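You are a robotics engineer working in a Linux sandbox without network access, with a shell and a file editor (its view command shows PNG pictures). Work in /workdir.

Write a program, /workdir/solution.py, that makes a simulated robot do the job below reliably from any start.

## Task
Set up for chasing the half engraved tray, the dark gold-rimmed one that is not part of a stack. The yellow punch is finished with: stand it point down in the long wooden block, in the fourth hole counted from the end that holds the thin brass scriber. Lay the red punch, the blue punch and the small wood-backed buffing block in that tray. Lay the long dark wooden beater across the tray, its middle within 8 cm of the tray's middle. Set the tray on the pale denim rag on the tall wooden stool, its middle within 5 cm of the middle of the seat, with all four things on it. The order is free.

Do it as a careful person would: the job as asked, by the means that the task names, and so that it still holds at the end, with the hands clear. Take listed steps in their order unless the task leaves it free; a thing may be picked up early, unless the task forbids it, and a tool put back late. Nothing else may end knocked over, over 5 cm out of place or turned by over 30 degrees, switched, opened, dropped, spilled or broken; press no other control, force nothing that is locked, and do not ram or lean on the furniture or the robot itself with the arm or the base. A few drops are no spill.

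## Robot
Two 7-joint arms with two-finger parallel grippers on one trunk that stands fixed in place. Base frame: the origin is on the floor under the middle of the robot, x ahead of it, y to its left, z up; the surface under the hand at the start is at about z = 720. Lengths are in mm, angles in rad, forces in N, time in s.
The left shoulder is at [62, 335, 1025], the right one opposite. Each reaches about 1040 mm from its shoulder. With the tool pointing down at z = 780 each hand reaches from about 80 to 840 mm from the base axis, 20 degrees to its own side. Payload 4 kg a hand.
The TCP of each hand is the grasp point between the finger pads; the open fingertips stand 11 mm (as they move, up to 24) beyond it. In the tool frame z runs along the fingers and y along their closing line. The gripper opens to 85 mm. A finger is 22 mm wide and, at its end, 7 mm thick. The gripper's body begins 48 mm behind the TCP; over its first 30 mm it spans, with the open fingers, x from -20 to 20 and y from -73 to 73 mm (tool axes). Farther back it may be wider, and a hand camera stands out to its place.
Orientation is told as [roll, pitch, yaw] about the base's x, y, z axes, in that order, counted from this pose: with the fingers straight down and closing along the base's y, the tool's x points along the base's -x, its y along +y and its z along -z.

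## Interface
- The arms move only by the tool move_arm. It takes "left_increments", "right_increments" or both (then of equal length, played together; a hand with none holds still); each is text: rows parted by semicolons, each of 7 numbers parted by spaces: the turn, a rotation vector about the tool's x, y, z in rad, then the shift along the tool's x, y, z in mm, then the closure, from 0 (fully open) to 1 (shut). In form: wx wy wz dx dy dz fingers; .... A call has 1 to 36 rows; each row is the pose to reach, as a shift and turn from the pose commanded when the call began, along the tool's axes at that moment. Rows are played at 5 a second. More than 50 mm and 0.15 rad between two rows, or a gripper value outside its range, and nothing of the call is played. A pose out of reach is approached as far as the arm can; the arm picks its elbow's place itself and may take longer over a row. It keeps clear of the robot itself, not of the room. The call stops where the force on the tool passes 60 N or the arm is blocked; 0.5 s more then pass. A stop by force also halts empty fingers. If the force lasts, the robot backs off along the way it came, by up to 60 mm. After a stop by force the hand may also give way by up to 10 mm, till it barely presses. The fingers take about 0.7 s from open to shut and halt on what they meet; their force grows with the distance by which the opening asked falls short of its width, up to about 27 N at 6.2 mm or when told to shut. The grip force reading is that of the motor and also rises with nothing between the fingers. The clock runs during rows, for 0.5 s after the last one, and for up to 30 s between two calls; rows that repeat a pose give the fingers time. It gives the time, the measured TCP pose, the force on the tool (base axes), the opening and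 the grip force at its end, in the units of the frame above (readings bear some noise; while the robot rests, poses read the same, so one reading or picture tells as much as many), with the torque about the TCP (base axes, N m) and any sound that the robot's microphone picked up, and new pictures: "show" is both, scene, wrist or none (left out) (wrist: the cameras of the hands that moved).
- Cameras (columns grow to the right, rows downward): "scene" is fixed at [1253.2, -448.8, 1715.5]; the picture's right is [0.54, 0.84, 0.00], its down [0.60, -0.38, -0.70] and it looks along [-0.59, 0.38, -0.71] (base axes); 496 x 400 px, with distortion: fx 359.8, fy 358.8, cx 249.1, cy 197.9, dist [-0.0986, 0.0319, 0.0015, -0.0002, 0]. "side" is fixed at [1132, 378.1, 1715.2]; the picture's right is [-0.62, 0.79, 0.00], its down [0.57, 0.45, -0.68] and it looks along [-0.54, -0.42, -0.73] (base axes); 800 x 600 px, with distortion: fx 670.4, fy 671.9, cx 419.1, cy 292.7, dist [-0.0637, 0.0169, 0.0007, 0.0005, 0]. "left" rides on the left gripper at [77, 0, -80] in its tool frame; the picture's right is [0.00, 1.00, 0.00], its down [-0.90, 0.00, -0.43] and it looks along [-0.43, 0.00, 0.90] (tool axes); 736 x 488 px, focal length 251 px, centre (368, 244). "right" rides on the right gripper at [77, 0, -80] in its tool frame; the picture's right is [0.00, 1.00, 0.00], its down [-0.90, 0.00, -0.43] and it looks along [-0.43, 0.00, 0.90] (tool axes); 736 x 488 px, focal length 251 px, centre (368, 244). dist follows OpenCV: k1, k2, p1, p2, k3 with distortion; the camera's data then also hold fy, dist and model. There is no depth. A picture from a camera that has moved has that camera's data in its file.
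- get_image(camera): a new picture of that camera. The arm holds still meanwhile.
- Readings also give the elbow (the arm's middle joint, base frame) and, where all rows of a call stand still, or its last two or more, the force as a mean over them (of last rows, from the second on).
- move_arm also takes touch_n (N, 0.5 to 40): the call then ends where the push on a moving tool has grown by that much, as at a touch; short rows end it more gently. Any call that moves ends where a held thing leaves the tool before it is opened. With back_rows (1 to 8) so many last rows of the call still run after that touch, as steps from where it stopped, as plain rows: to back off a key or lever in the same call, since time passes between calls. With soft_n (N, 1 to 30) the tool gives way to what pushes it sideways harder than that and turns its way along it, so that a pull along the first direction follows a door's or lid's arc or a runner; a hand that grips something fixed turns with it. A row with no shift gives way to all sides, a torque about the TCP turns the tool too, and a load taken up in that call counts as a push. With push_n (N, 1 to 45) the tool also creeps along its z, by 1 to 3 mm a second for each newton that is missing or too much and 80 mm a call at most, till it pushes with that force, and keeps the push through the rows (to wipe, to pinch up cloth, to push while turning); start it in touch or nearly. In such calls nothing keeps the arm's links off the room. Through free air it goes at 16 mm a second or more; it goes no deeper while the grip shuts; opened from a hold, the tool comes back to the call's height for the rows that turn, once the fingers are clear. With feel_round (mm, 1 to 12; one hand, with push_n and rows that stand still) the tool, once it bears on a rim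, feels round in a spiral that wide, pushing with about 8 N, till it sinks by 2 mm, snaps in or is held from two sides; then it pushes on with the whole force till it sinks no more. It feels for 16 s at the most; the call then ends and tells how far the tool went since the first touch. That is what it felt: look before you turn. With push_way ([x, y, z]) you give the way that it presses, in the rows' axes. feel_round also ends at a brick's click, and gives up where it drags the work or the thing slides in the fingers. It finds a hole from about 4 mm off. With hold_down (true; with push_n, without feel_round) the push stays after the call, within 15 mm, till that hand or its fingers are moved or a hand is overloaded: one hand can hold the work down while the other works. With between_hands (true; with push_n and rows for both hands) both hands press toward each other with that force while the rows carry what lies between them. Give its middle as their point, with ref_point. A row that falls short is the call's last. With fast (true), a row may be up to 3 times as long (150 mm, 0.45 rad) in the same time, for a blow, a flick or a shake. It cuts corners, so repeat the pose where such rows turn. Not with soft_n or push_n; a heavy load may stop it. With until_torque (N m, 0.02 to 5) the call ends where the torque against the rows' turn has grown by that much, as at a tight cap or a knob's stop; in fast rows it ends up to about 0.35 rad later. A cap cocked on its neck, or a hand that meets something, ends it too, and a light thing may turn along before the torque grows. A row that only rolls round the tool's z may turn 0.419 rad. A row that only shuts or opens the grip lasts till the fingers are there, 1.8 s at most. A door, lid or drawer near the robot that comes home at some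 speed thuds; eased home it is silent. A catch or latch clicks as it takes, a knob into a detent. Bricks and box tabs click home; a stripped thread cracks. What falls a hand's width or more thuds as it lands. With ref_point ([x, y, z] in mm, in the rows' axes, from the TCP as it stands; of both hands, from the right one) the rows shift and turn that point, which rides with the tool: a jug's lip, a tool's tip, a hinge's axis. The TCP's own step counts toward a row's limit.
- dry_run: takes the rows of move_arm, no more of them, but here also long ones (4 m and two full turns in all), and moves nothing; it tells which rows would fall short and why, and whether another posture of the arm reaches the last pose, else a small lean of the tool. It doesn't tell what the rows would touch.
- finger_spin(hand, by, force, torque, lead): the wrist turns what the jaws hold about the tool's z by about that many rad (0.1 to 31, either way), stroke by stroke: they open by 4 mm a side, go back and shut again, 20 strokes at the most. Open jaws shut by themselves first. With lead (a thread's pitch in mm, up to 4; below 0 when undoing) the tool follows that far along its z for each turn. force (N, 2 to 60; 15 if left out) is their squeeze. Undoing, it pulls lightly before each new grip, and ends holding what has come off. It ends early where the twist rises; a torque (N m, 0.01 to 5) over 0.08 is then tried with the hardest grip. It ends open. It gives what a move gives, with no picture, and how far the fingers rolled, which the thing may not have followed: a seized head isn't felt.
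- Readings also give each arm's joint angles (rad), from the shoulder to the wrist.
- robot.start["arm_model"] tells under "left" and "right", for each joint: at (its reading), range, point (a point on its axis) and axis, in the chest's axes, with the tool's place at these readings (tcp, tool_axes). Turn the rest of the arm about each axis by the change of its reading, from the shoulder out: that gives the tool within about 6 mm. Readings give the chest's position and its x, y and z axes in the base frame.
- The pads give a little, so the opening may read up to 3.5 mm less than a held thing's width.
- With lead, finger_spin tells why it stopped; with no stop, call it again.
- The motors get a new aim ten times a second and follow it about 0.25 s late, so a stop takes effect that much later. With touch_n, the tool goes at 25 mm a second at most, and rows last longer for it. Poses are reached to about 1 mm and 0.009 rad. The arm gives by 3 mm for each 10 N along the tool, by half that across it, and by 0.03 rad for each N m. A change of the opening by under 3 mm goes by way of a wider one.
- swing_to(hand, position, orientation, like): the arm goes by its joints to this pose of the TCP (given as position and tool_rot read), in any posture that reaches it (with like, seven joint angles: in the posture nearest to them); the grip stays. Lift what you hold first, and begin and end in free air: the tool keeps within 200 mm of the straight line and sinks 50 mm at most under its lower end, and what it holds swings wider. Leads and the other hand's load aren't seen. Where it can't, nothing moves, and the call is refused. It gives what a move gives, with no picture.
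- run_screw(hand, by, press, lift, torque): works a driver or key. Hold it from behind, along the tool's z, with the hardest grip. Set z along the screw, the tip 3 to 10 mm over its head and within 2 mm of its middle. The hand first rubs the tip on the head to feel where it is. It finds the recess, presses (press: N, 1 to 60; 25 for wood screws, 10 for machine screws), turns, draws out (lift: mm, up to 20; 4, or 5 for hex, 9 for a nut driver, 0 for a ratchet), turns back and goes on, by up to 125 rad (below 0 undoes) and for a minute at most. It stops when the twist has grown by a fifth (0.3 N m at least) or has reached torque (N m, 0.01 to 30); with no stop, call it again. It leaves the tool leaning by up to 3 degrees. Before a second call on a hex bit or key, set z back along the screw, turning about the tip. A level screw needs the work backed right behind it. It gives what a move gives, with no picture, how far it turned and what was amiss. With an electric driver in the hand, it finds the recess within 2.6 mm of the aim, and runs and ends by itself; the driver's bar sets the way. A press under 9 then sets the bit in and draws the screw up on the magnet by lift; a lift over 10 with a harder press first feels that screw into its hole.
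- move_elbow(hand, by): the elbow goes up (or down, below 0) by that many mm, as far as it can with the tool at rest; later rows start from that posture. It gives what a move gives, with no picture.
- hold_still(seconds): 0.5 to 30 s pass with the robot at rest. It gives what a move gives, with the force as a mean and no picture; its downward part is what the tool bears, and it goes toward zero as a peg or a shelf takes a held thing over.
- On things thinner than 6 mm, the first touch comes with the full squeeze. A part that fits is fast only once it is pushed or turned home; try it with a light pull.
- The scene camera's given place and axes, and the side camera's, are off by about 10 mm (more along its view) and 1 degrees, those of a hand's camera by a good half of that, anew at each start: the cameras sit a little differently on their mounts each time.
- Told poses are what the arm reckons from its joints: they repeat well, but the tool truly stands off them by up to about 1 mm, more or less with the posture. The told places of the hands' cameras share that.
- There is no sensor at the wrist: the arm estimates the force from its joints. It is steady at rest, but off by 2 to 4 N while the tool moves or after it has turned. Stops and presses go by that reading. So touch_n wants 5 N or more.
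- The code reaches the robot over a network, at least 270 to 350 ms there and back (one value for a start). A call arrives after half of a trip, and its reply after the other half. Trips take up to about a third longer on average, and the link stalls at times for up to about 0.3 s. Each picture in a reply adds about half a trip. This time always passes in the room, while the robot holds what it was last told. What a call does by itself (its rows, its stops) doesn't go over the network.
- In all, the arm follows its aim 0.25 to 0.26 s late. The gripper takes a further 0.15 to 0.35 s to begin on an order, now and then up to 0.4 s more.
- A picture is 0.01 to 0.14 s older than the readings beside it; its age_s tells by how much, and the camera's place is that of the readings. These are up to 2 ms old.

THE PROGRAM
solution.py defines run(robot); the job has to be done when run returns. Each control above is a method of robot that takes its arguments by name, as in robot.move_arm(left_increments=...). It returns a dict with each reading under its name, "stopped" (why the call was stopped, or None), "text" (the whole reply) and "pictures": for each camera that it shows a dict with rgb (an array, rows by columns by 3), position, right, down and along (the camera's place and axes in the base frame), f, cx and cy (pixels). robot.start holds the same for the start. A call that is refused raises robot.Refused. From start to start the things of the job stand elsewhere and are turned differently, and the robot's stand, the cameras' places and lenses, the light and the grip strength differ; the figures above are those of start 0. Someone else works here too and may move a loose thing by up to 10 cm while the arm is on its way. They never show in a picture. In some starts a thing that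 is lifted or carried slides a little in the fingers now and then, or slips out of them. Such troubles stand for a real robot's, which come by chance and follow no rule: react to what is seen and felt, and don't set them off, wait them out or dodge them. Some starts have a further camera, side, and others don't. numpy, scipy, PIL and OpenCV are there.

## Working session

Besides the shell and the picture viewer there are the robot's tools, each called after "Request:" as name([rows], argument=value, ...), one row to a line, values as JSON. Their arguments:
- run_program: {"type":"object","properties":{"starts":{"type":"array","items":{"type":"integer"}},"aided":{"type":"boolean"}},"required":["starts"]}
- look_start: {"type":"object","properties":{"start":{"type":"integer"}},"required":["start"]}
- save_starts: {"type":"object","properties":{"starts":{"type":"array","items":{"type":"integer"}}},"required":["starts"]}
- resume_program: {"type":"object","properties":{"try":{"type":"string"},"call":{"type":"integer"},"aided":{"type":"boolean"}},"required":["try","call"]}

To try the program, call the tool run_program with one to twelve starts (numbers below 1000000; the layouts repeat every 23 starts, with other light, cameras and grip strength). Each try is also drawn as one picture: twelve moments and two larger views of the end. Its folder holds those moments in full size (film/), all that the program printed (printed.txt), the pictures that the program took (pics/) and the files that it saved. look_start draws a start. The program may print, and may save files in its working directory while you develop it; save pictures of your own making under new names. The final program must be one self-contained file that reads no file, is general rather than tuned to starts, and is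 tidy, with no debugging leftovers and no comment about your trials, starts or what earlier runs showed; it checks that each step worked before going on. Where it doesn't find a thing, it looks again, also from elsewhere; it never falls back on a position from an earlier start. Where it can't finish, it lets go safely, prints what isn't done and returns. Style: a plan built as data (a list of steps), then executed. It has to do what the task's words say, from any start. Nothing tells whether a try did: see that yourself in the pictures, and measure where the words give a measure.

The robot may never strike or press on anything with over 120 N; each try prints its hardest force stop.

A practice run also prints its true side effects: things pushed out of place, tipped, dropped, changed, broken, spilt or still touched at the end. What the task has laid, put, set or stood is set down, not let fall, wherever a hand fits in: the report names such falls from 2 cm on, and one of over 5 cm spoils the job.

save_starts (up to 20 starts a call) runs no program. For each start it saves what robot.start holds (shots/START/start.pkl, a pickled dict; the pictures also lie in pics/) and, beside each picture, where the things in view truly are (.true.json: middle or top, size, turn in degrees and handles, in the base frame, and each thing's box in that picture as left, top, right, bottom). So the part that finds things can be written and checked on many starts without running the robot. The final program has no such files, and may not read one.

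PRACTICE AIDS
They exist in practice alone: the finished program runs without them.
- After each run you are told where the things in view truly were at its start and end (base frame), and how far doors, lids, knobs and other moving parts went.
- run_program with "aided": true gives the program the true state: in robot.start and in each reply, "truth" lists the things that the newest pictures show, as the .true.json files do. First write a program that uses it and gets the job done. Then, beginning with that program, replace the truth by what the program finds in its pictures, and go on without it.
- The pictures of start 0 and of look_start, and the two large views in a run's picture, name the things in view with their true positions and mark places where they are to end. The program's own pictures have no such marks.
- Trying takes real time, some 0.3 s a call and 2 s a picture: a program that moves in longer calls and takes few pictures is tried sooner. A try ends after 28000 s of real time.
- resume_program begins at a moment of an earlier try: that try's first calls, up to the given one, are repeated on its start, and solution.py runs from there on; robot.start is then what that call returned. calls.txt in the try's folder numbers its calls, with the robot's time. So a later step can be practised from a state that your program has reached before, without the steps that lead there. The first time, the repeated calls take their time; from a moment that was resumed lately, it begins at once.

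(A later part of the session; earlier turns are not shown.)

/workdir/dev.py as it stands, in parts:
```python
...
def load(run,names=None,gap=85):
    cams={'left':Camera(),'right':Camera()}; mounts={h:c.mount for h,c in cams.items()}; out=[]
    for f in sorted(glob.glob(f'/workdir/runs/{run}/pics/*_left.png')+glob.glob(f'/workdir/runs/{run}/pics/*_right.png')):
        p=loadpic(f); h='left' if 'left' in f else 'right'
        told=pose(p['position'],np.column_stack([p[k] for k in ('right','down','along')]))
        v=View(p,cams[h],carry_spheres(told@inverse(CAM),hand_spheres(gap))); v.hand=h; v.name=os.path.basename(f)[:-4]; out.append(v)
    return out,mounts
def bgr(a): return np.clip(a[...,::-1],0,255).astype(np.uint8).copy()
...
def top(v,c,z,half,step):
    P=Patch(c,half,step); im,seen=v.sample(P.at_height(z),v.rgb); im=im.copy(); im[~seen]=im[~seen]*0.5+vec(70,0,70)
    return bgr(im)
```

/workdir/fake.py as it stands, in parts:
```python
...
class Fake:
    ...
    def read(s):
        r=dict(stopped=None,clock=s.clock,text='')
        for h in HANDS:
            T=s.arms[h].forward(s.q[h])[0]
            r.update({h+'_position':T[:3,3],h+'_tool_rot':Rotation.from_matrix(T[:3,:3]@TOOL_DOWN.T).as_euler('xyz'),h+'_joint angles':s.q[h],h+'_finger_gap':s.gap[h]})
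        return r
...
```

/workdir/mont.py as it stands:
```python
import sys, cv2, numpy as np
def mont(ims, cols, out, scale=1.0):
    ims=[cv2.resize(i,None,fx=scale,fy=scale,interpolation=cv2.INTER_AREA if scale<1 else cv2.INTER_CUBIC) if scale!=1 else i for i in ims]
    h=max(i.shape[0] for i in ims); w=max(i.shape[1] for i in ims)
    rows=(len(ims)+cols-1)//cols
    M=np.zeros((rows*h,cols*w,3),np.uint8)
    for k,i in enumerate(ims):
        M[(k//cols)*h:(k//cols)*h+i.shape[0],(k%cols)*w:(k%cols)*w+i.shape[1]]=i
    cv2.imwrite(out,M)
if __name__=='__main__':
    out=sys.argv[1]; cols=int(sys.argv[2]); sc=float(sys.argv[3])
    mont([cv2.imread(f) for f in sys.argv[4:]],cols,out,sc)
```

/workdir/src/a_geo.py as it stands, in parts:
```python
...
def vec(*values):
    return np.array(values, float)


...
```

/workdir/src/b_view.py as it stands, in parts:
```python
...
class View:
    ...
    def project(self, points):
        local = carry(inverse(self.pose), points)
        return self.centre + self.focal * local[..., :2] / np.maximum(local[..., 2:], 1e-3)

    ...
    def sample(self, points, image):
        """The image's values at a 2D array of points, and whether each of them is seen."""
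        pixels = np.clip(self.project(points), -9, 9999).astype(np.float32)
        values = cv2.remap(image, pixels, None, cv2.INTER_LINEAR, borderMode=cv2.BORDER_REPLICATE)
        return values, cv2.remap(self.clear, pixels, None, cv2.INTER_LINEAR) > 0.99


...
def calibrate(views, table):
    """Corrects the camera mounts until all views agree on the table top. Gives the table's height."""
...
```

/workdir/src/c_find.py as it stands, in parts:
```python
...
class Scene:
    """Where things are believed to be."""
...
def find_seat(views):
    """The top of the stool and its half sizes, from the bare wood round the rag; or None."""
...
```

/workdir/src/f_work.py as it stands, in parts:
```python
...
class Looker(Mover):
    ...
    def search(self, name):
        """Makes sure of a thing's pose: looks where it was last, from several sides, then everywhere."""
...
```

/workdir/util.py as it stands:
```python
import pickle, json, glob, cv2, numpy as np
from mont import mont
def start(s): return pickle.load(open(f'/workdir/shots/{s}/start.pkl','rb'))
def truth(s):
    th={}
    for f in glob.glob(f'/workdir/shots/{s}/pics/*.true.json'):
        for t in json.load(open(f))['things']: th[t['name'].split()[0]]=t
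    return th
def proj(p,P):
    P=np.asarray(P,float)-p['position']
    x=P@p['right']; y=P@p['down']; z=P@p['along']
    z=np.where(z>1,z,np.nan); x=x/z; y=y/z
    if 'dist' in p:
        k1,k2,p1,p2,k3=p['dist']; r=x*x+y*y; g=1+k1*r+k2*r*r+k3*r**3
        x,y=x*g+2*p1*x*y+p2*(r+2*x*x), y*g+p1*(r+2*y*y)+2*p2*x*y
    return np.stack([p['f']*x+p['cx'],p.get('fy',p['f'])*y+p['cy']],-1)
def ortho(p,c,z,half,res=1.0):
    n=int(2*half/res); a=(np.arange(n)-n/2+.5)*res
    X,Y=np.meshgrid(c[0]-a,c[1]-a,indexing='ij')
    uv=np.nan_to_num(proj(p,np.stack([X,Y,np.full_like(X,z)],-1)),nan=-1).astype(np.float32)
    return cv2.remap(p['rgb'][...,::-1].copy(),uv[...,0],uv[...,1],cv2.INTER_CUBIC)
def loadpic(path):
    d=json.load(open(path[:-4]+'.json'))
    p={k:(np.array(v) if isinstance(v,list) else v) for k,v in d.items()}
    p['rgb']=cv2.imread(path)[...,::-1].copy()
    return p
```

```bash
cd /workdir; ls runs/011_start0 | head; sed -n 1,150p runs/011_start0/log.txt | cut -c1-210
```

```text
calls.txt
film
film.png
log.txt
pics
printed.txt
solution.py
  #1 move t=4 r n=15 p=[ 380.  -420.1 1129.2] F=[-4.6 -5.7  2.5] gap=85.1 gf=0 q=-0.13 0.15 0.51 1.51 -0.36 1.72 2.20 right joints allow a turn about the tool's z of: [5.76, -0.873]
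  TRAVEL rows 15 qdiff 0.04
  #2 pic right yel[ 502. -100.  737.]/-90.0/90 red[342. 120. 726.]/0.0/90 hal[ 530. -100.  741.]/-90.0/0 blu[530. 260. 776.]/-90.0/0 fel[299. 220. 737.]/85.0/0 woo[ 564. -487.  735.]/177.0/0
  #3 move t=8 l n=15 p=[ 399.8  229.7 1200.2] F=[-0.9 -1.  -6.2] gap=85.1 gf=0 q=0.12 0.07 0.16 1.36 -0.36 1.72 1.55 left joints allow a turn about the tool's z of: [1.396, -4.538]
  TRAVEL rows 15 qdiff 0.02
  #4 pic left yel[ 502. -100.  737.]/-90.0/90 red[342. 120. 726.]/0.0/90 hal[ 530. -100.  741.]/-90.0/0 blu[530. 260. 776.]/-90.0/0 fel[299. 220. 737.]/85.0/0 woo[ 564. -487.  735.]/177.0/0
  #5 move t=12 l n=13 p=[ 540.3  301.3 1299.3] F=[-0.3 -1.2 -8.3] gap=85.1 gf=0 q=0.05 -0.15 0.09 1.54 -0.19 0.90 0.26 left joints allow a turn about the tool's z of: [2.967, -3.491]
  TRAVEL rows 13 qdiff 0.01
  #6 pic left yel[ 502. -100.  737.]/-90.0/90 red[342. 120. 726.]/0.0/90 hal[ 530. -100.  741.]/-90.0/0 blu[530. 260. 776.]/-90.0/0 fel[299. 220. 737.]/85.0/0 woo[ 564. -487.  735.]/177.0/0
  #7 move t=16 l n=9 p=[ 600.2   39.9 1300.1] F=[-0.9 -3.3 -9. ] gap=85.1 gf=0 q=0.76 0.42 -0.17 0.87 0.85 1.45 -1.08 left joints allow a turn about the tool's z of: [4.189, -2.094]
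  TRAVEL rows 9 qdiff 0.04
  #8 pic left yel[ 502. -100.  737.]/-90.0/90 red[342. 120. 726.]/0.0/90 hal[ 530. -100.  741.]/-90.0/0 blu[530. 260. 776.]/-90.0/0 fel[299. 220. 737.]/85.0/0 woo[ 564. -487.  735.]/177.0/0
    spot tray ok 0.30 [530.6 -99.  739.8] 0 
    spot punch  ok 1.00 [530.  200.4 739.8] 90 
    spot yellow ok 0.77 [502.8 -98.8 736.3] -1 
    spot red pu ok 0.85 [342.5 120.8 725.3] 0 
    spot blue p ok 0.50 [529.  259.6 774.8] standing 
    spot buffin ok 0.87 [299.8 220.8 735.8] 86 
    spot beater ok 1.01 [ 566.  -487.7  733.8] 177 
  #9 move t=28 l n=9 p=[ 852.5  235.9 1285.3] F=[ 0.  -1.1 -7.4] gap=85.1 gf=0 q=-0.04 0.61 -0.40 0.74 0.37 0.82 -0.16 left joints allow a turn about the tool's z of: [3.491, -3.142]
  TRAVEL rows 9 qdiff 0.02
  #10 pic left yel[ 502. -100.  737.]/-90.0/90 red[342. 120. 726.]/0.0/90 hal[ 530. -100.  741.]/-90.0/0 blu[530. 260. 776.]/-90.0/0 fel[299. 220. 737.]/85.0/0 woo[ 564. -487.  735.]/177.0/0
  #11 move t=33 l n=14 p=[518.1 234.1 923.9] F=[-0.2 -1.7 -7.2] gap=85.1 gf=0 q=-0.71 0.62 -0.98 1.85 0.21 0.68 0.90 left joints allow a turn about the tool's z of: [2.967, -4.887]
  TRAVEL rows 14 qdiff 0.01
  #12 pic left yel[ 502. -100.  737.]/-90.0/90 red[342. 120. 726.]/0.0/90 hal[ 530. -100.  741.]/-90.0/0 blu[530. 260. 776.]/-90.0/0 fel[299. 220. 737.]/85.0/0 woo[ 564. -487.  735.]/177.0/0
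    spot punch  ok 1.38 [529.6 201.4 739.8] 90 
    spot yellow ok 1.04 [ 501.2 -101.2  736.3] -1 err=[-0.8 -1.2 -0.7] yaw 0
    spot red pu ok 1.06 [338.9 121.1 725.3] -1 err=[-3.1  1.1 -0.7] yaw -1
    spot blue p ok 0.71 [529.6 258.8 774.7] standing err=[-0.4 -1.2 -1.3] yaw 0
    spot punch  ok 1.38 [529.9 200.9 740.3] 90 
    spot yellow ok 1.04 [ 501.2 -101.5  736.3] -1 err=[-0.8 -1.5 -0.7] yaw 0
    spot red pu ok 1.06 [339.1 120.8 725.8] -1 err=[-2.9  0.8 -0.2] yaw -1
    spot blue p ok 0.71 [530.  258.5 775.2] standing err=[-0.  -1.5 -0.8] yaw 0
SURVEY table 719.3 seat [1035.2  208.  1074. ] [113.   76.3] stacks [array([ 667.6,  538.5, 1000.8])] tools 2 mounts [array([ 5.2,  5.7, -0.9,  3.2, -4.1, -8.7]), array([-2.7, -1.3, -2.8,  2.1, -1.9, -1.8])]
STEP blue punch cpu=16
  #13 move t=44 l n=10 p=[488.9 298.4 897.3] F=[-0.1 -0.3 -8.5] gap=36.8 gf=0 q=-1.43 1.36 -1.22 2.39 0.35 -0.17 1.31 left joints allow a turn about the tool's z of: [2.793, -6.109]
  TRAVEL rows 10 qdiff 0.03
  #14 pic left yel[ 502. -100.  737.]/-90.0/90 red[342. 120. 726.]/0.0/90 hal[ 530. -100.  741.]/-90.0/0 blu[530. 260. 776.]/-90.0/0 fel[299. 220. 737.]/85.0/0 woo[ 564. -487.  735.]/177.0/0
    spot red pu ok 1.02 [340.2 120.5 725.8] -3 err=[-1.8  0.5 -0.2] yaw -3
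    spot blue p ok 0.88 [528.  261.7 775.2] standing err=[-2.   1.7 -0.8] yaw 0
  #15 move t=47 l n=5 p=[485.3 303.4 801.3] F=[ 0.4 -0.6 -8.1] gap=36.8 gf=0 q=-1.50 1.72 -1.04 2.28 0.57 -0.10 1.46 left joints allow a turn about the tool's z of: [2.443, -6.283]
  #16 move t=50 l n=9 touch p=[515.5 273.1 790.4] F=[-1.6 -0.5 -0.8] gap=36.8 gf=0 q=-1.35 1.73 -1.03 2.25 0.56 -0.23 1.45 left joints allow a turn about the tool's z of: [2.443, -6.283]
  #17 move t=51 l n=1 p=[515.9 273.3 790.4] F=[-0.4 -0.5 -0.9] gap=12.5 gf=27 q=-1.35 1.73 -1.03 2.24 0.56 -0.22 1.45 left joints allow a turn about the tool's z of: [2.443, -6.283]
  CLOSE blue punch True tool-grasp [-0.4  0.3  0.4] z [ 68.2 -67.9 -27.4]
  #18 move t=53 l n=7 p=[516.1 273.  860. ] F=[ 0.4 -1.9 -0.7] gap=12.5 gf=27 q=-1.33 1.55 -1.14 2.33 0.45 -0.25 1.35 left joints allow a turn about the tool's z of: [2.618, -6.109]
  #19 move t=60 l n=24 p=[ 751.   224.6 1141.5] F=[ 0.6 -1.9 -1.2] gap=12.5 gf=27 q=-0.75 0.75 -1.30 1.76 -0.88 -0.40 0.33 left joints allow a turn about the tool's z of: [5.236, -4.887]
  #20 move t=66 l n=24 p=[546.2 -28.4 956.3] F=[ 0.3 -2.   1.8] gap=12.5 gf=27 q=-0.02 0.89 -1.19 1.36 -2.34 -1.10 0.05 left joints allow a turn about the tool's z of: [3.142, -3.491]
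  #21 move t=68 l n=3 p=[546.6 -26.1 862.5] F=[-0.1 -0.5  3. ] gap=12.5 gf=27 q=-0.01 1.00 -1.10 1.48 -2.20 -0.93 -0.04 left joints allow a turn about the tool's z of: [3.316, -3.491]
  TRAVEL rows 51 qdiff 0.06
  #22 pic left yel[ 502. -100.  737.]/-90.0/90 red[342. 120. 726.]/0.0/90 hal[ 530. -100.  741.]/-90.0/0 blu[552. -40. 843.]/21.0/92 fel[299. 220. 737.]/85.0/0 woo[ 564. -487.  735.]/177.0/0
    spot tray ok 0.65 [531.6 -99.  740.3] 0 err=[ 1.6  1.  -0.7] yaw 0
    spot yellow ok 1.03 [ 502.9 -101.2  736.8] -2 err=[ 0.9 -1.2 -0.2] yaw 0
  #23 move t=70 l n=1 p=[547.4 -27.3 862. ] F=[-0.1 -0.9  2.4] gap=12.5 gf=27 q=-0.01 1.01 -1.11 1.48 -2.21 -0.93 -0.04 left joints allow a turn about the tool's z of: [3.316, -3.491]
  TRAVEL rows 1 qdiff 0.01
  AIM [553.4 -41.4 736.8] -68
  #24 move t=75 l n=21 touch p=[547.9 -27.  759.9] F=[ 1.5 -2.6 -0.3] gap=12.5 gf=27 q=0.03 1.13 -0.96 1.55 -2.05 -0.72 -0.14 left joints allow a turn about the tool's z of: [3.316, -3.665]
  #25 move t=77 l n=12 touch p=[547.9 -26.9 757.5] F=[-1.9  2.4 -1.1] gap=12.5 gf=27 q=0.03 1.13 -0.96 1.55 -2.05 -0.72 -0.14 left joints allow a turn about the tool's z of: [3.316, -3.665] | stopped in row 5 (
  LOWER 5.0
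  #26 move t=78 l n=1 p=[547.9 -27.  757.5] F=[-1.9  1.9 -1.4] gap=36.8 gf=0 q=0.03 1.13 -0.96 1.55 -2.05 -0.72 -0.14 left joints allow a turn about the tool's z of: [3.316, -3.665]
  #27 move t=80 l n=5 p=[542.8 -14.4 800.4] F=[-0.1  1.9 -0.7] gap=36.8 gf=0 q=-0.02 1.06 -1.02 1.58 -2.11 -0.78 -0.10 left joints allow a turn about the tool's z of: [3.316, -3.665]
  #28 move t=82 l n=4 p=[542.6 -14.2 890.1] F=[-1.9  1.3 -0.3] gap=36.8 gf=0 q=-0.05 0.95 -1.14 1.50 -2.25 -0.95 -0.01 left joints allow a turn about the tool's z of: [3.316, -3.491]
  #29 move t=87 l n=24 p=[ 383.6 -153.3  986.1] F=[-2.2 -1.1 -3.1] gap=85.1 gf=0 q=0.09 0.70 -0.88 1.64 -0.28 0.63 -0.07 left joints allow a turn about the tool's z of: [4.189, -3.491]
  #30 move t=90 l n=7 p=[527.7 -22.1 931.8] F=[-3.  -0.4 -3.5] gap=85.1 gf=0 q=0.42 0.52 -0.31 1.69 0.30 0.53 -0.23 left joints allow a turn about the tool's z of: [4.014, -4.014]
  TRAVEL rows 31 qdiff 0.07
  #31 pic left yel[ 502. -100.  737.]/-90.0/90 red[342. 120. 726.]/0.0/90 hal[ 530. -100.  741.]/-90.0/0 blu[554. -42. 737.]/22.0/90 fel[299. 220. 737.]/85.0/0 woo[ 564. -487.  735.]/177.0/0
    spot tray ok 0.64 [528.7 -97.5 740.3] 0 err=[-1.3  2.5 -0.7] yaw 0
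    spot yellow ok 1.07 [500.7 -99.4 736.8] -1 err=[-1.3  0.6 -0.2] yaw 0
    spot red pu MISSING 0.15   
    spot blue p ok 1.09 [553.2 -40.  736.8] -67 err=[-0.8  2.  -0.2] yaw 0
STEP yellow punch cpu=20
  #32 move t=97 l n=23 p=[471.9 -98.7 889.8] F=[-1.2  3.1  4.4] gap=37.6 gf=0 q=0.53 0.81 -0.74 1.43 0.93 1.08 1.63 left joints allow a turn about the tool's z of: [1.571, -6.109]
  TRAVEL rows 23 qdiff 0.01
  #33 pic left yel[ 502. -100.  737.]/-90.0/90 red[342. 120. 726.]/0.0/90 hal[ 530. -100.  741.]/-90.0/0 blu[554. -42. 737.]/22.0/90 fel[299. 220. 737.]/85.0/0 woo[ 564. -487.  735.]/177.0/0
    spot yellow ok 1.01 [505.2 -98.8 736.8] -2 err=[ 3.2  1.2 -0.2] yaw 0
    spot blue p ok 0.93 [555.2 -39.6 736.8] -65 err=[ 1.2  2.4 -0.2] yaw 0
  #34 move t=100 l n=5 p=[475.3 -98.4 800.4] F=[-2.2  2.6  4.9] gap=37.6 gf=0 q=0.56 0.93 -0.65 1.50 1.04 0.91 1.52 left joints allow a turn about the tool's z of: [1.571, -6.109]
  #35 move t=102 l n=8 touch p=[490.2 -97.8 766.3] F=[ 0.7  1.5 -0.3] gap=37.6 gf=0 q=0.56 1.00 -0.63 1.49 1.10 0.87 1.49 left joints allow a turn about the tool's z of: [1.571, -6.109]
  #36 move t=105 l n=10 touch p=[490.2 -98.5 756. ] F=[-1.6 -0.2  0.1] gap=37.6 gf=0 q=0.56 1.01 -0.62 1.49 1.12 0.85 1.48 left joints allow a turn about the tool's z of: [1.571, -6.109] | stopped in row 9 (lef
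  LOWER -1.5
  #37 move t=106 l n=1 p=[490.  -97.9 758.6] F=[-1.9 -0.2  0.2] gap=37.6 gf=0 q=0.56 1.01 -0.62 1.49 1.11 0.85 1.48 left joints allow a turn about the tool's z of: [1.571, -6.109]
  #38 move t=108 l n=1 p=[490.  -98.  758.5] F=[-2.1  0.   0.2] gap=0.0 gf=22 q=0.56 1.01 -0.62 1.49 1.11 0.85 1.48 left joints allow a turn about the tool's z of: [1.571, -6.109]
  CLOSE yellow punch False tool-grasp [0.2 0.3 1. ] z [ 31.2  -1.1 -95. ]
  #39 move t=109 l n=1 p=[490.  -98.  758.5] F=[-1.7 -0.3  0.3] gap=36.8 gf=0 q=0.56 1.01 -0.62 1.49 1.11 0.85 1.48 left joints allow a turn about the tool's z of: [1.571, -6.109]
  #40 move t=111 l n=5 p=[476.5 -97.8 801.2] F=[1.2 0.1 0.8] gap=36.8 gf=0 q=0.56 0.93 -0.66 1.51 1.06 0.91 1.51 left joints allow a turn about the tool's z of: [1.571, -6.109]
  #41 move t=113 l n=4 p=[475.6 -96.9 891.1] F=[-0.5 -0.4  0.7] gap=36.8 gf=0 q=0.52 0.81 -0.74 1.43 0.93 1.07 1.66 left joints allow a turn about the tool's z of: [1.571, -6.109]
SETBACK the fingers did not get the yellow punch
STEP yellow punch cpu=21
  #42 move t=118 l n=22 p=[481.9 -76.  951.9] F=[-0.6 -1.4 -7.1] gap=85.1 gf=0 q=0.51 0.50 -0.37 1.66 0.33 0.59 -0.26 left joints allow a turn about the tool's z of: [4.014, -3.84]
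  TRAVEL rows 22 qdiff 0.00
  #43 pic left yel[482. -47. 738.]/-91.0/89 red[342. 120. 726.]/0.0/90 hal[ 530. -100.  741.]/-90.0/0 blu[554. -42. 737.]/22.0/90 fel[299. 220. 737.]/85.0/0 woo[ 564. -487.  735.]/177.0/0
    spot tray ok 0.61 [528.9 -97.7 740.3] 0 err=[-1.1  2.3 -0.7] yaw 0
    spot yellow ok 1.07 [481.8 -46.2 736.8] -2 err=[-0.2  0.8 -1.2] yaw 0
    spot red pu MISSING 0.15   
    spot blue p ok 1.10 [553.8 -39.6 736.8] -68 err=[-0.2  2.4 -0.2] yaw 0
    spot yellow ok 1.07 [481.8 -46.2 736.8] -2 err=[-0.2  0.8 -1.2] yaw 0
  #44 move t=125 l n=22 p=[452.4 -45.2 890.3] F=[-0.5 -0.1 -0.2] gap=36.8 gf=0 q=0.43 0.72 -0.78 1.63 0.94 1.00 1.60 left joints allow a turn about the tool's z of: [1.571, -6.283]
  TRAVEL rows 22 qdiff 0.01
  #45 pic left yel[482. -47. 738.]/-91.0/89 red[342. 120. 726.]/0.0/90 hal[ 530. -100.  741.]/-90.0/0 blu[554. -42. 737.]/22.0/90 fel[299. 220. 737.]/85.0/0 woo[ 564. -487.  735.]/177.0/0
    spot punch  ok 1.22 [530.3 201.3 740.3] 90 
    spot yellow ok 1.01 [485.4 -45.7 736.8] -3 err=[ 3.4  1.3 -1.2] yaw 0
    spot blue p ok 0.98 [555.1 -40.2 736.8] -64 err=[ 1.1  1.8 -0.2] yaw 0
  #46 move t=130 l n=5 p=[456.  -44.7 799.9] F=[-1.   1.4 -0.6] gap=36.8 gf=0 q=0.48 0.84 -0.65 1.72 1.11 0.81 1.43 left joints allow a turn about the tool's z of: [1.745, -6.283]
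  #47 move t=132 l n=8 touch p=[470.6 -44.8 766.9] F=[-0.4 -0.4  2.1] gap=36.8 gf=0 q=0.49 0.91 -0.61 1.70 1.17 0.76 1.41 left joints allow a turn about the tool's z of: [1.745, -6.283]
  #48 move t=134 l n=10 touch p=[470.4 -44.9 756.3] F=[-1.6 -0.9  1.8] gap=36.8 gf=0 q=0.50 0.93 -0.59 1.71 1.19 0.73 1.39 left joints allow a turn about the tool's z of: [1.745, -6.283] | stopped in row 9 (lef
  LOWER -1.2
  #49 move t=136 l n=1 p=[470.8 -44.2 758.7] F=[-1.8 -0.5  0.5] gap=36.8 gf=0 q=0.49 0.92 -0.60 1.71 1.19 0.74 1.39 left joints allow a turn about the tool's z of: [1.745, -6.283]
  #50 move t=137 l n=1 p=[470.8 -44.3 758.6] F=[-1.3 -0.5  0.1] gap=12.5 gf=26 q=0.49 0.92 -0.60 1.71 1.19 0.74 1.39 left joints allow a turn about the tool's z of: [1.745, -6.283]
  CLOSE yellow punch True tool-grasp [0.7 0.5 1.1] z [ 30.7  -2.5 -95.1]
  #51 move t=139 l n=7 p=[470.4 -44.4 828.5] F=[-1.2 -0.4 -0.8] gap=12.5 gf=27 q=0.44 0.81 -0.69 1.67 1.04 0.85 1.54 left joints allow a turn about the tool's z of: [1.571, -6.283]
  #52 move t=145 l n=24 p=[452.1  83.7 971.1] F=[-0.8 -2.  -7.1] gap=12.5 gf=27 q=-0.76 0.76 -1.26 2.03 -0.08 0.44 1.67 left joints allow a turn about the tool's z of: [2.618, -5.585]
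  #53 move t=149 l n=14 p=[514.2 235.8 899.6] F=[ 1.5 -1.5 -9.2] gap=12.5 gf=27 q=-1.23 1.49 -1.29 2.41 -0.07 -0.40 1.68 left joints allow a turn about the tool's z of: [2.793, -5.934]
  TRAVEL rows 38 qdiff 0.04
  #54 pic left yel[529. 221. 888.]/45.0/1 red[342. 120. 726.]/0.0/90 hal[ 530. -100.  741.]/-90.0/0 blu[554. -42. 737.]/22.0/90 fel[299. 220. 737.]/85.0/0 woo[ 564. -487.  735.]/177.0/0
    spot tray ok 0.40 [530.  -96.2 740.3] 0 err=[ 0.   3.8 -0.7] yaw 0
    spot punch  MISSING 0.35   
    spot blue p ok 0.93 [555.9 -45.  736.8] -68 err=[ 1.9 -3.  -0.2] yaw 0
  #55 move t=155 r n=16 p=[523.8 170.4 954.6] F=[-5.6 -7.8  3.8] gap=85.1 gf=0 q=0.79 0.72 0.16 1.19 -0.47 0.94 0.92 right joints allow a turn about the tool's z of: [4.363, -2.967]
  TRAVEL rows 16 qdiff 0.01
  #56 pic right yel[529. 221. 888.]/45.0/1 red[342. 120. 726.]/0.0/90 hal[ 530. -100.  741.]/-90.0/0 blu[554. -42. 737.]/22.0/90 fel[299. 220. 737.]/85.0/0 woo[ 564. -487.  735.]/177.0/0
    spot blue p ok 0.66 [559.7 -46.7 736.8] 102 err=[ 5.7 -4.7 -0.2] yaw 0
    spot buffin ok 0.68 [298.5 219.3 736.3] 84 err=[-0.5 -0.7 -0.7] yaw -1
    spot punch  ok 1.22 [532.8 200.  740.3] 90 
  #57 move t=157 l n=1 p=[518.5 235.2 901.6] F=[-0.8 -2.3 -9.6] gap=12.5 gf=26 q=-1.22 1.48 -1.30 2.40 -0.08 -0.39 1.67 left joints allow a turn about the tool's z of: [2.793, -5.934]
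  TRAVEL rows 1 qdiff 0.01
  AIM [532.7 220.  775.3] 135
  #58 move t=160 l n=7 touch p=[517.9 234.3 837.8] F=[ 0.8 -1.6  0.4] gap=12.5 gf=26 q=-1.23 1.67 -1.17 2.36 0.05 -0.40 1.78 left joints allow a turn about the tool's z of: [2.618, -5.934]
  #59 move t=165 l n=21 touch p=[518.3 234.1 797.8] F=[-0.3  1.3  1.3] gap=12.5 gf=27 q=-1.25 1.77 -1.10 2.31 0.14 -0.38 1.81 left joints allow a turn about the tool's z of: [2.967, -5.934] | stopped in row 19 
  INSERT True [ 0.2 -0.6  7.1]
  #60 move t=167 l n=1 p=[518.3 234.1 797.8] F=[-0.8  0.9  0.2] gap=36.8 gf=0 q=-1.25 1.77 -1.10 2.31 0.14 -0.38 1.81 left joints allow a turn about the tool's z of: [2.967, -5.934]
  #61 move t=168 l n=5 p=[488.  264.9 811.1] F=[-0.5  1.2 -0.4] gap=36.8 gf=0 q=-1.38 1.71 -1.08 2.37 0.15 -0.29 1.80 left joints allow a turn about the tool's z of: [2.443, -6.109]
  #62 move t=170 l n=4 p=[488.5 264.  902.4] F=[-1.3  0.3 -0.5] gap=36.8 gf=0 q=-1.36 1.46 -1.27 2.44 0.02 -0.28 1.63 left joints allow a turn about the tool's z of: [2.793, -5.934]
  #63 move t=175 r n=19 p=[ 329.2 -430.2 1150.6] F=[-4.3 -7.7  2.5] gap=85.1 gf=0 q=0.48 -0.12 0.74 1.61 0.08 1.62 0.26 right joints allow a turn about the tool's z of: [3.316, -3.84]
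  TRAVEL rows 19 qdiff 0.02
  #64 move t=180 l n=19 p=[500.6 227.6 970.5] F=[-2.2 -2.  -0.3] gap=85.1 gf=0 q=-0.27 0.21 -0.57 2.03 0.26 0.51 -0.23 left joints allow a turn about the tool's z of: [4.189, -3.142]
  TRAVEL rows 19 qdiff 0.01
  #65 pic left yel[525. 219. 774.]/47.0/16 red[342. 120. 726.]/0.0/90 hal[ 530. -100.  741.]/-90.0/0 blu[554. -42. 737.]/22.0/90 fel[299. 220. 737.]/85.0/0 woo[ 564. -487.  735.]/177.0/0
    spot tray ok 0.56 [530.  -98.6 740.3] 0 err=[ 0.   1.4 -0.7] yaw 0
    spot punch  ok 1.33 [530.5 200.4 740.3] 90 
    spot yellow ok 0.62 [529.3 223.5 775.1] standing err=[4.3 4.5 1.1] yaw 0
    spot blue p ok 1.06 [555.3 -42.6 736.8] -67 err=[ 1.3 -0.6 -0.2] yaw 0
    spot buffin ok 0.81 [305.8 219.3 736.3] 86 err=[ 6.8 -0.7 -0.7] yaw 1
STEP red punch cpu=29
  #66 move t=187 l n=23 p=[314.6 140.6 941. ] F=[-1.7 -0.7  0.3] gap=85.1 gf=0 q=-0.01 -0.09 -0.57 2.43 -0.26 0.35 0.32 left joints allow a turn about the tool's z of: [2.967, -4.363]
  TRAVEL rows 23 qdiff 0.10
  #67 pic left yel[525. 219. 774.]/47.0/16 red[342. 120. 726.]/0.0/90 hal[ 530. -100.  741.]/-90.0/0 blu[554. -42. 737.]/22.0/90 fel[299. 220. 737.]/85.0/0 woo[ 564. -487.  735.]/177.0/0
    spot punch  ok 1.25 [529.3 200.3 740.3] 90 
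    spot yellow MISSING 0.28   
    spot red pu ok 1.04 [341.6 120.5 725.8] -0 err=[-0.4  0.5 -0.2] yaw -0
    spot blue p ok 0.92 [554.9 -42.6 736.8] -65 err=[ 0.9 -0.6 -0.2] yaw 0
    spot buffin ok 0.94 [298.3 220.4 736.3] 85 err=[-0.7  0.4 -0.7] yaw 0
```

```bash
cd /workdir; cat > lg.py <<'EOF'
import sys,re
# lg.py run pattern before after : compact view of a log
L=open(f'/workdir/runs/{sys.argv[1]}/log.txt').read().split('\n')
pat,b,a=sys.argv[2],int(sys.argv[3]),int(sys.argv[4]); keep=sys.argv[5].split(',') if len(sys.argv)>5 else []
def short(l):
    l=re.sub(r'(left|right) joints allow.*?\]( \| )?','',l); l=re.sub(r' +',' ',l).replace('[ ','[')
    if 'q' not in keep: l=re.sub(r' q=[-\d. ]+',' ',l)
    if ' pic ' in l: l=' '.join(l.split(' ')[:4])+' '+' '.join(m for m in re.findall(r'[a-z]{3}\[[^\]]*\]/\S+',l) if m[:3] in keep)
    if 'spot' in l and keep and not any(k in l for k in [{'fel':'buff','woo':'beat','hal':'tray','blo':'punch  '}.get(k,k) for k in keep if k!='q']): return None
    return l[:170]
idx=sorted({j for i,l in enumerate(L) if re.search(pat,l) for j in range(max(0,i-b),min(len(L),i+a+1))})
for k,j in enumerate(idx):
    if k and j!=idx[k-1]+1 and a+b: print('..')
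    s=short(L[j])
    if s and not s.startswith(' TRAVEL'): print(s)
EOF
python lg.py 011_start0 "no longer" 7 14 red,fel; echo; python lg.py 011_start3 "no longer" 12 12 woo
```

```text
 #72 move t=199 l n=10 touch p=[341.3 119.7 742.8] F=[-1.1 1.2 1.8] gap=37.6 gf=0 stopped in row 8 (left hand): the force on the tool changed by as much as was asked; the
 LOWER -1.4
 #73 move t=200 l n=1 p=[340.4 120.4 744.8] F=[0.2 1.5 0.7] gap=37.6 gf=0 
 #74 move t=202 l n=1 p=[340.5 120.3 744.6] F=[0.1 1. 0.4] gap=12.5 gf=27 
 CLOSE red punch True tool-grasp [-0.2 0.2 0.4] z [0.4 0. -100. ]
 #75 move t=204 l n=7 p=[340.7 120.1 814.9] F=[-0.5 1.2 0.5] gap=12.5 gf=26 
 #76 move t=207 l n=21 p=[402.7 58.4 833.8] F=[-1.6 0.5 1.9] gap=0.0 gf=21 heard: thud | stopped in row 9 (left hand): the held thing left the tool; the commanded pose is
SETBACK the red punch is no longer in the fingers
STEP yellow punch cpu=31
 #77 move t=210 l n=12 p=[497.2 232.1 990.4] F=[-0.1 1.9 -0.5] gap=85.1 gf=0 
 #78 pic left red[404. 76. 727.]/-111.0/90 fel[299. 220. 737.]/85.0/0
 spot buffin ok 0.73 [296.7 220.4 736.3] 84 err=[-2.3 0.4 -0.7] yaw -1
STEP red punch cpu=33
 #79 move t=214 l n=6 p=[375.2 79.8 941.1] F=[0.3 0.9 1. ] gap=85.1 gf=0 
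 #80 pic left red[404. 76. 727.]/-111.0/90 fel[299. 220. 737.]/85.0/0
..
 spot buffin ok 0.95 [300.2 219.7 736.3] 85 err=[1.2 -0.3 -0.7] yaw -0
 #104 move t=272 l n=5 p=[299.8 219.5 791.1] F=[0. 0.3 -1.3] gap=69.1 gf=0 
 #105 move t=275 l n=9 touch p=[300.9 219.7 747.7] F=[-1. -1.4 0.7] gap=69.1 gf=0 
 #106 move t=277 l n=1 p=[300.8 219.8 747.9] F=[0.5 -1.8 0.9] gap=44.8 gf=27 
 CLOSE buffing block True tool-grasp [0.6 0.1 1.1] z [-0. -0.2 -100. ]
 #107 move t=279 l n=7 p=[299.9 220. 817.8] F=[0.4 -2.2 -1.3] gap=44.8 gf=27 
 #108 move t=283 l n=15 p=[417.3 -13.4 868. ] F=[0.6 -0.3 0.3] gap=0.0 gf=22 heard: thud | stopped in row 13 (left hand): the held thing left the tool; the commanded pose
SETBACK the buffing block is no longer in the fingers
STEP yellow punch cpu=39
 #109 move t=288 l n=21 p=[499. 227.1 990.1] F=[0.2 -1.3 -3.1] gap=85.1 gf=0 
 #110 pic left red[512. -50. 738.]/-71.0/90 fel[369. 97. 737.]/89.0/0
 spot red pu ok 1.07 [513.6 -52.5 736.8] 112 err=[1.6 -2.5 -1.2] yaw 3
 spot buffin MISSING 0.50 
STEP buffing block cpu=41
 #111 move t=293 l n=7 p=[393.5 9.5 978.8] F=[-0.1 0.1 -1.6] gap=85.1 gf=0 
 #112 pic left red[512. -50. 738.]/-71.0/90 fel[369. 97. 737.]/89.0/0

 #119 move t=356 l n=15 p=[331.5 432.5 1149.7] F=[-1.9 -0.9 4.2] gap=85.2 gf=0 
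 #120 move t=359 r n=9 p=[542.5 -393.1 881.2] F=[4.4 -3.6 -3.2] gap=71.2 gf=0 
 #121 pic right woo[545. -393. 735.]/-165.0/0
 spot beater ok 1.19 [541.5 -394.3 738. ] 15 err=[-3.5 -1.3 3. ] yaw 0
 #122 move t=362 r n=5 p=[541.7 -394.2 791.1] F=[3.4 -4. -2.1] gap=71.2 gf=0 
 #123 move t=366 r n=9 touch p=[541.8 -394.3 748.2] F=[0.7 0.7 0.7] gap=71.2 gf=0 
 #124 move t=368 r n=1 p=[542. -394.6 747.2] F=[-0.6 0.1 -0.1] gap=46.8 gf=41 
 CLOSE beater True tool-grasp [0.5 -0.3 0. ] z [-0.2 0.1 -100. ]
 #125 move t=371 r n=9 p=[542. -394.1 817.9] F=[-0.7 1.1 -4.5] gap=46.8 gf=40 
 #126 move t=374 r n=18 p=[533.3 -194. 857.5] F=[0.5 -0.1 -1.5] gap=0.0 gf=28 stopped in row 12 (right hand): the held thing left the tool; the commanded pose is now th
SETBACK the beater is no longer in the fingers
STEP beater cpu=70
 #127 move t=379 r n=13 p=[329.3 -430.9 1149.9] F=[1.3 0.5 -0.7] gap=0.0 gf=28 
 #128 move t=385 l n=24 p=[700.7 -103.9 1179.2] F=[0.9 -2.5 2.4] gap=85.2 gf=0 
 #129 move t=388 l n=8 p=[510.6 -170.3 954.2] F=[-1.3 -0.8 1.9] gap=85.2 gf=0 
 #130 pic left woo[542. -244. 735.]/169.0/180
 spot beater ok 1.18 [539.7 -243.9 738. ] 169 err=[-2.3 0.1 3. ] yaw 0
 spot beater ok 1.18 [539.8 -243.9 738. ] 169 err=[-2.2 0.1 3. ] yaw 0
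 #131 move t=396 l n=20 p=[328.4 430.7 1148.9] F=[-1. -0.3 4. ] gap=85.2 gf=0 
 #132 move t=402 r n=24 p=[530.1 -252.2 892.5] F=[-4.1 3.4 2. ] gap=71.2 gf=0 
..
 #168 pic left woo[526. -48. 735.]/-45.0/180
 spot beater ok 1.18 [526.7 -47.9 738. ] 135 err=[0.7 0.1 3. ] yaw -0
 #169 move t=499 l n=5 p=[527. -47.4 791.8] F=[-2.9 1.8 1.4] gap=71.2 gf=0 
 #170 move t=502 l n=9 touch p=[526.2 -49. 747.3] F=[2.5 -0.3 -0.5] gap=71.2 gf=0 
 #171 move t=504 l n=1 p=[526.7 -48.6 747.7] F=[0.8 -0.6 -1.7] gap=46.8 gf=40 
 CLOSE beater True tool-grasp [-0. -0.7 0.5] z [-0. -0.6 -100. ]
 #172 move t=507 l n=9 p=[527. -48. 818.2] F=[1.8 -0.8 -3.9] gap=46.8 gf=41 
 #173 move t=508 l n=2 p=[526.8 -48.5 856.6] F=[1.7 -0.2 -0.9] gap=36.5 gf=0 
 AIM [527.2 -48.2 738. ] 135
 #174 move t=509 l n=21 touch p=[527. -48.4 856.8] F=[-0.2 0. 0. ] gap=0.0 gf=33 stopped in row 1 (left hand): the held thing left the tool; the commanded pose is now the
SETBACK the beater is no longer in the fingers
STEP beater cpu=77
 #175 move t=515 l n=24 p=[510.3 -20.9 936.9] F=[1.8 -0.3 1. ] gap=85.2 gf=0 
 #176 move t=516 l n=3 p=[501.9 -27.2 952.4] F=[1.2 0.1 -0.2] gap=85.2 gf=0 
 #177 pic left woo[584. 6. 743.]/-43.0/90
 spot beater ok 0.90 [586.3 7.8 738. ] 137 err=[2.3 1.8 -5. ] yaw -0
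 spot beater ok 0.90 [586.3 7.8 738. ] 137 err=[2.3 1.8 -5. ] yaw -0
 #178 move t=524 l n=24 p=[583.3 16.5 883.9] F=[0.3 -0.4 1. ] gap=71.2 gf=0 
 #179 move t=526 l n=3 p=[585.5 8.6 881.1] F=[0.5 -0.6 -0.4] gap=71.2 gf=0 
 #180 pic left woo[584. 6. 743.]/-43.0/90
 spot beater ok 0.89 [592. -2.9 738. ] 137 err=[8. -8.9 -5. ] yaw -0
```

```bash
cd /workdir; ls runs/011_start0/pics | grep png | head -12 | tr '\n' ' '; python mont.py v/a.png 2 1 runs/011_start0/pics/031_left.png runs/011_start0/pics/054_left.png runs/011_start0/pics/008_left.png runs/011_start0/pics/010_left.png
```

```text
000_left.png 000_right.png 000_scene.png 000_side.png 002_right.png 005_left.png 007_left.png 010_left.png 013_left.png 016_left.png 019_left.png 030_left.png [ WARN:0@0.017] global loadsave.cpp:275 findDecoder imread_('runs/011_start0/pics/031_left.png'): can't open/read file: check file path/integrity
[ WARN:0@0.017] global loadsave.cpp:275 findDecoder imread_('runs/011_start0/pics/054_left.png'): can't open/read file: check file path/integrity
[ WARN:0@0.017] global loadsave.cpp:275 findDecoder imread_('runs/011_start0/pics/008_left.png'): can't open/read file: check file path/integrity
Traceback (most recent call last):
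  File "/workdir/mont.py", line 12, in <module>
    mont([cv2.imread(f) for f in sys.argv[4:]],cols,out,sc)
    ~~~~^^^^^^^^^^^^^^^^^^^^^^^^^^^^^^^^^^^^^^^^^^^^^^^^^^^
  File "/workdir/mont.py", line 4, in mont
    h=max(i.shape[0] for i in ims); w=max(i.shape[1] for i in ims)
  File "/workdir/mont.py", line 4, in <genexpr>
    h=max(i.shape[0] for i in ims); w=max(i.shape[1] for i in ims)
          ^^^^^^^
AttributeError: 'NoneType' object has no attribute 'shape'
```

```bash
cd /workdir; ls runs/011_start0/pics | grep png | tr '\n' ' '; P=runs/011_start0/pics; python mont.py v/a.png 2 1 $P/007_left.png $P/010_left.png $P/013_left.png $P/016_left.png
```

```text
000_left.png 000_right.png 000_scene.png 000_side.png 002_right.png 005_left.png 007_left.png 010_left.png 013_left.png 016_left.png 019_left.png 030_left.png 042_left.png 045_left.png 058_left.png 061_left.png 073_left.png 075_right.png 087_left.png 089_left.png 092_left.png 102_left.png 105_left.png 107_left.png 116_left.png 127_left.png 129_left.png 131_left.png 140_left.png 142_left.png 144_left.png 151_left.png 161_left.png 164_left.png 166_left.png 169_left.png 186_left.png 190_right.png 206_left.png 209_left.png 222_left.png 226_left.png 240_left.png 243_left.png 257_left.png 260_left.png 275_left.png 278_left.png 292_left.png 295_left.png 309_left.png 312_left.png 326_left.png 
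```

View /workdir/v/a.png

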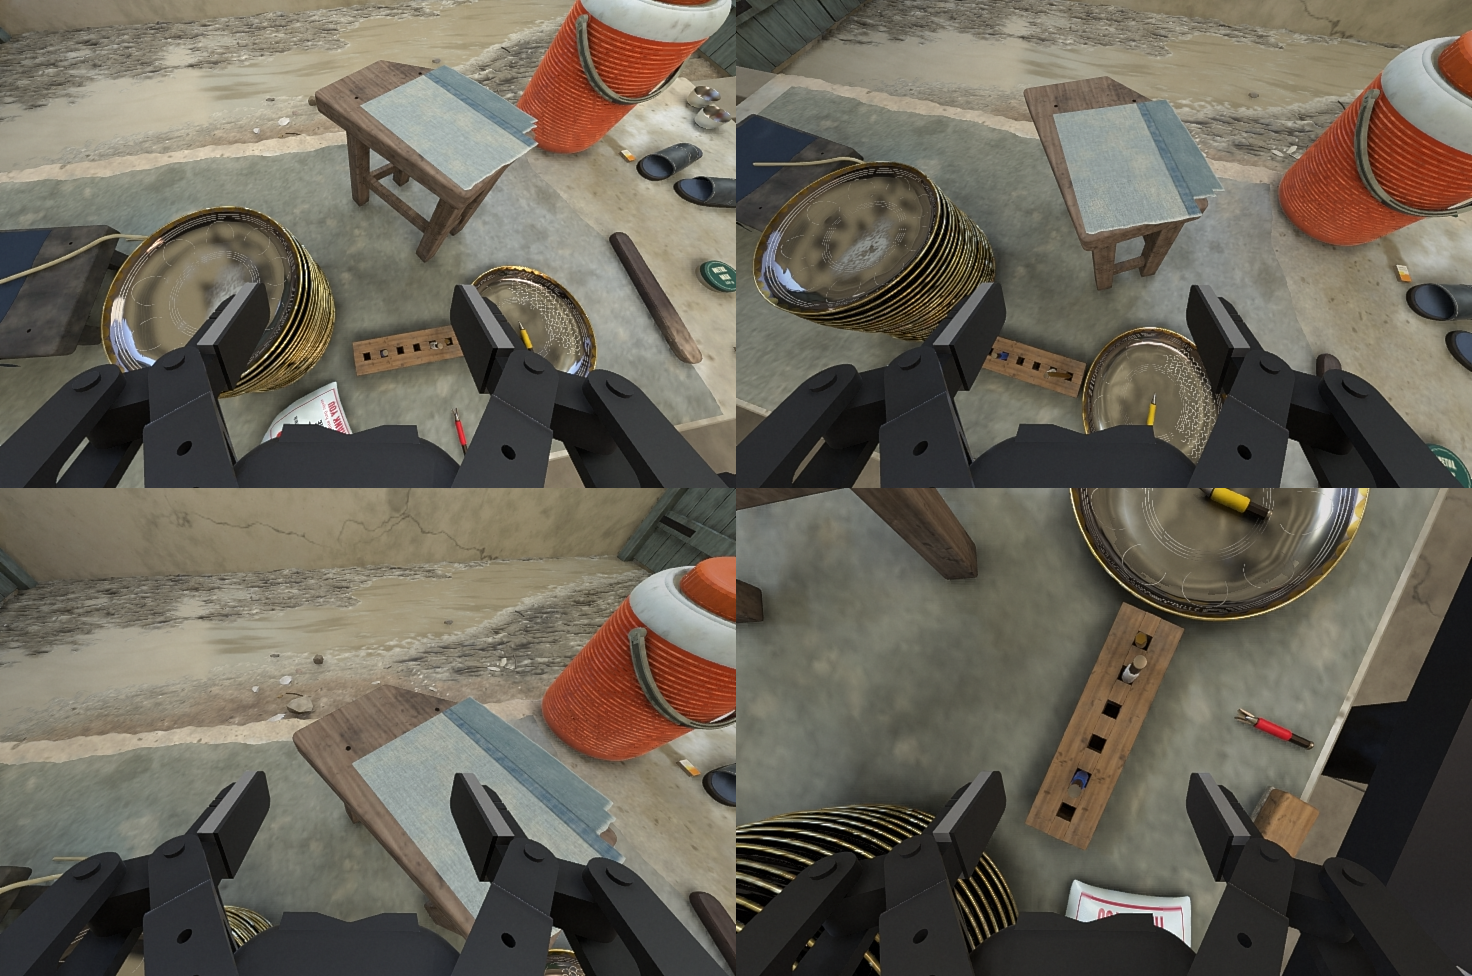

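```bash
cd /workdir; cat > t8.py <<'EOF'
from dev import *
vs,m=load('011_start0'); print([v.name for v in vs[:8]])
tab=calibrate(vs[:6],720.); print(tab)
for sub in ([4,5],[0,4,5],[1,4,5],[2,4,5],[3,4,5],[5,4,3,2,1,0]):
    r=find_seat([vs[i] for i in sub]); print(sub,r and (r[0][:3,3],r[1]))
ims=[top(vs[i],(932,122),1076,260,1.6) for i in range(6)]
sc=Scene(); b=[]
for v in vs:
    for c in ((299,220,737),):
        u=v.project(vec(*c)); d=np.linalg.norm(v.place-c)
        if 40<u[0]<700 and 40<u[1]<450 and v.sample(vec(*c)[None,None],v.grey)[1].all() and int(v.name[:3])<130:
            b.append(cv2.resize(bgr(cv2.getRectSubPix(v.rgb,(80,80),tuple(u))),(327,327),interpolation=cv2.INTER_CUBIC))
mont(ims+b[:12],6,'v/a.png',1)
EOF
python t8.py
```

```text
['000_left', '000_right', '002_right', '005_left', '007_left', '010_left', '013_left', '016_left']
718.8027209512993
[4, 5] (array([ 934.23,  128.15, 1073.  ]), (195.21722412109375, 122.12789916992188))
[0, 4, 5] (array([ 997.87,  217.31, 1073.  ]), (123.75801849365234, 106.28058624267578))
[1, 4, 5] (array([ 938.56,  127.71, 1073.  ]), (194.80357360839844, 121.26416015625))
[2, 4, 5] (array([ 934.23,  128.15, 1073.  ]), (195.21722412109375, 122.12789916992188))
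[3, 4, 5] (array([ 934.23,  128.15, 1073.  ]), (195.21722412109375, 122.12789916992188))
[5, 4, 3, 2, 1, 0] (array([ 998.71,  218.11, 1072.5 ]), (123.75797271728516, 107.20490264892578))
```

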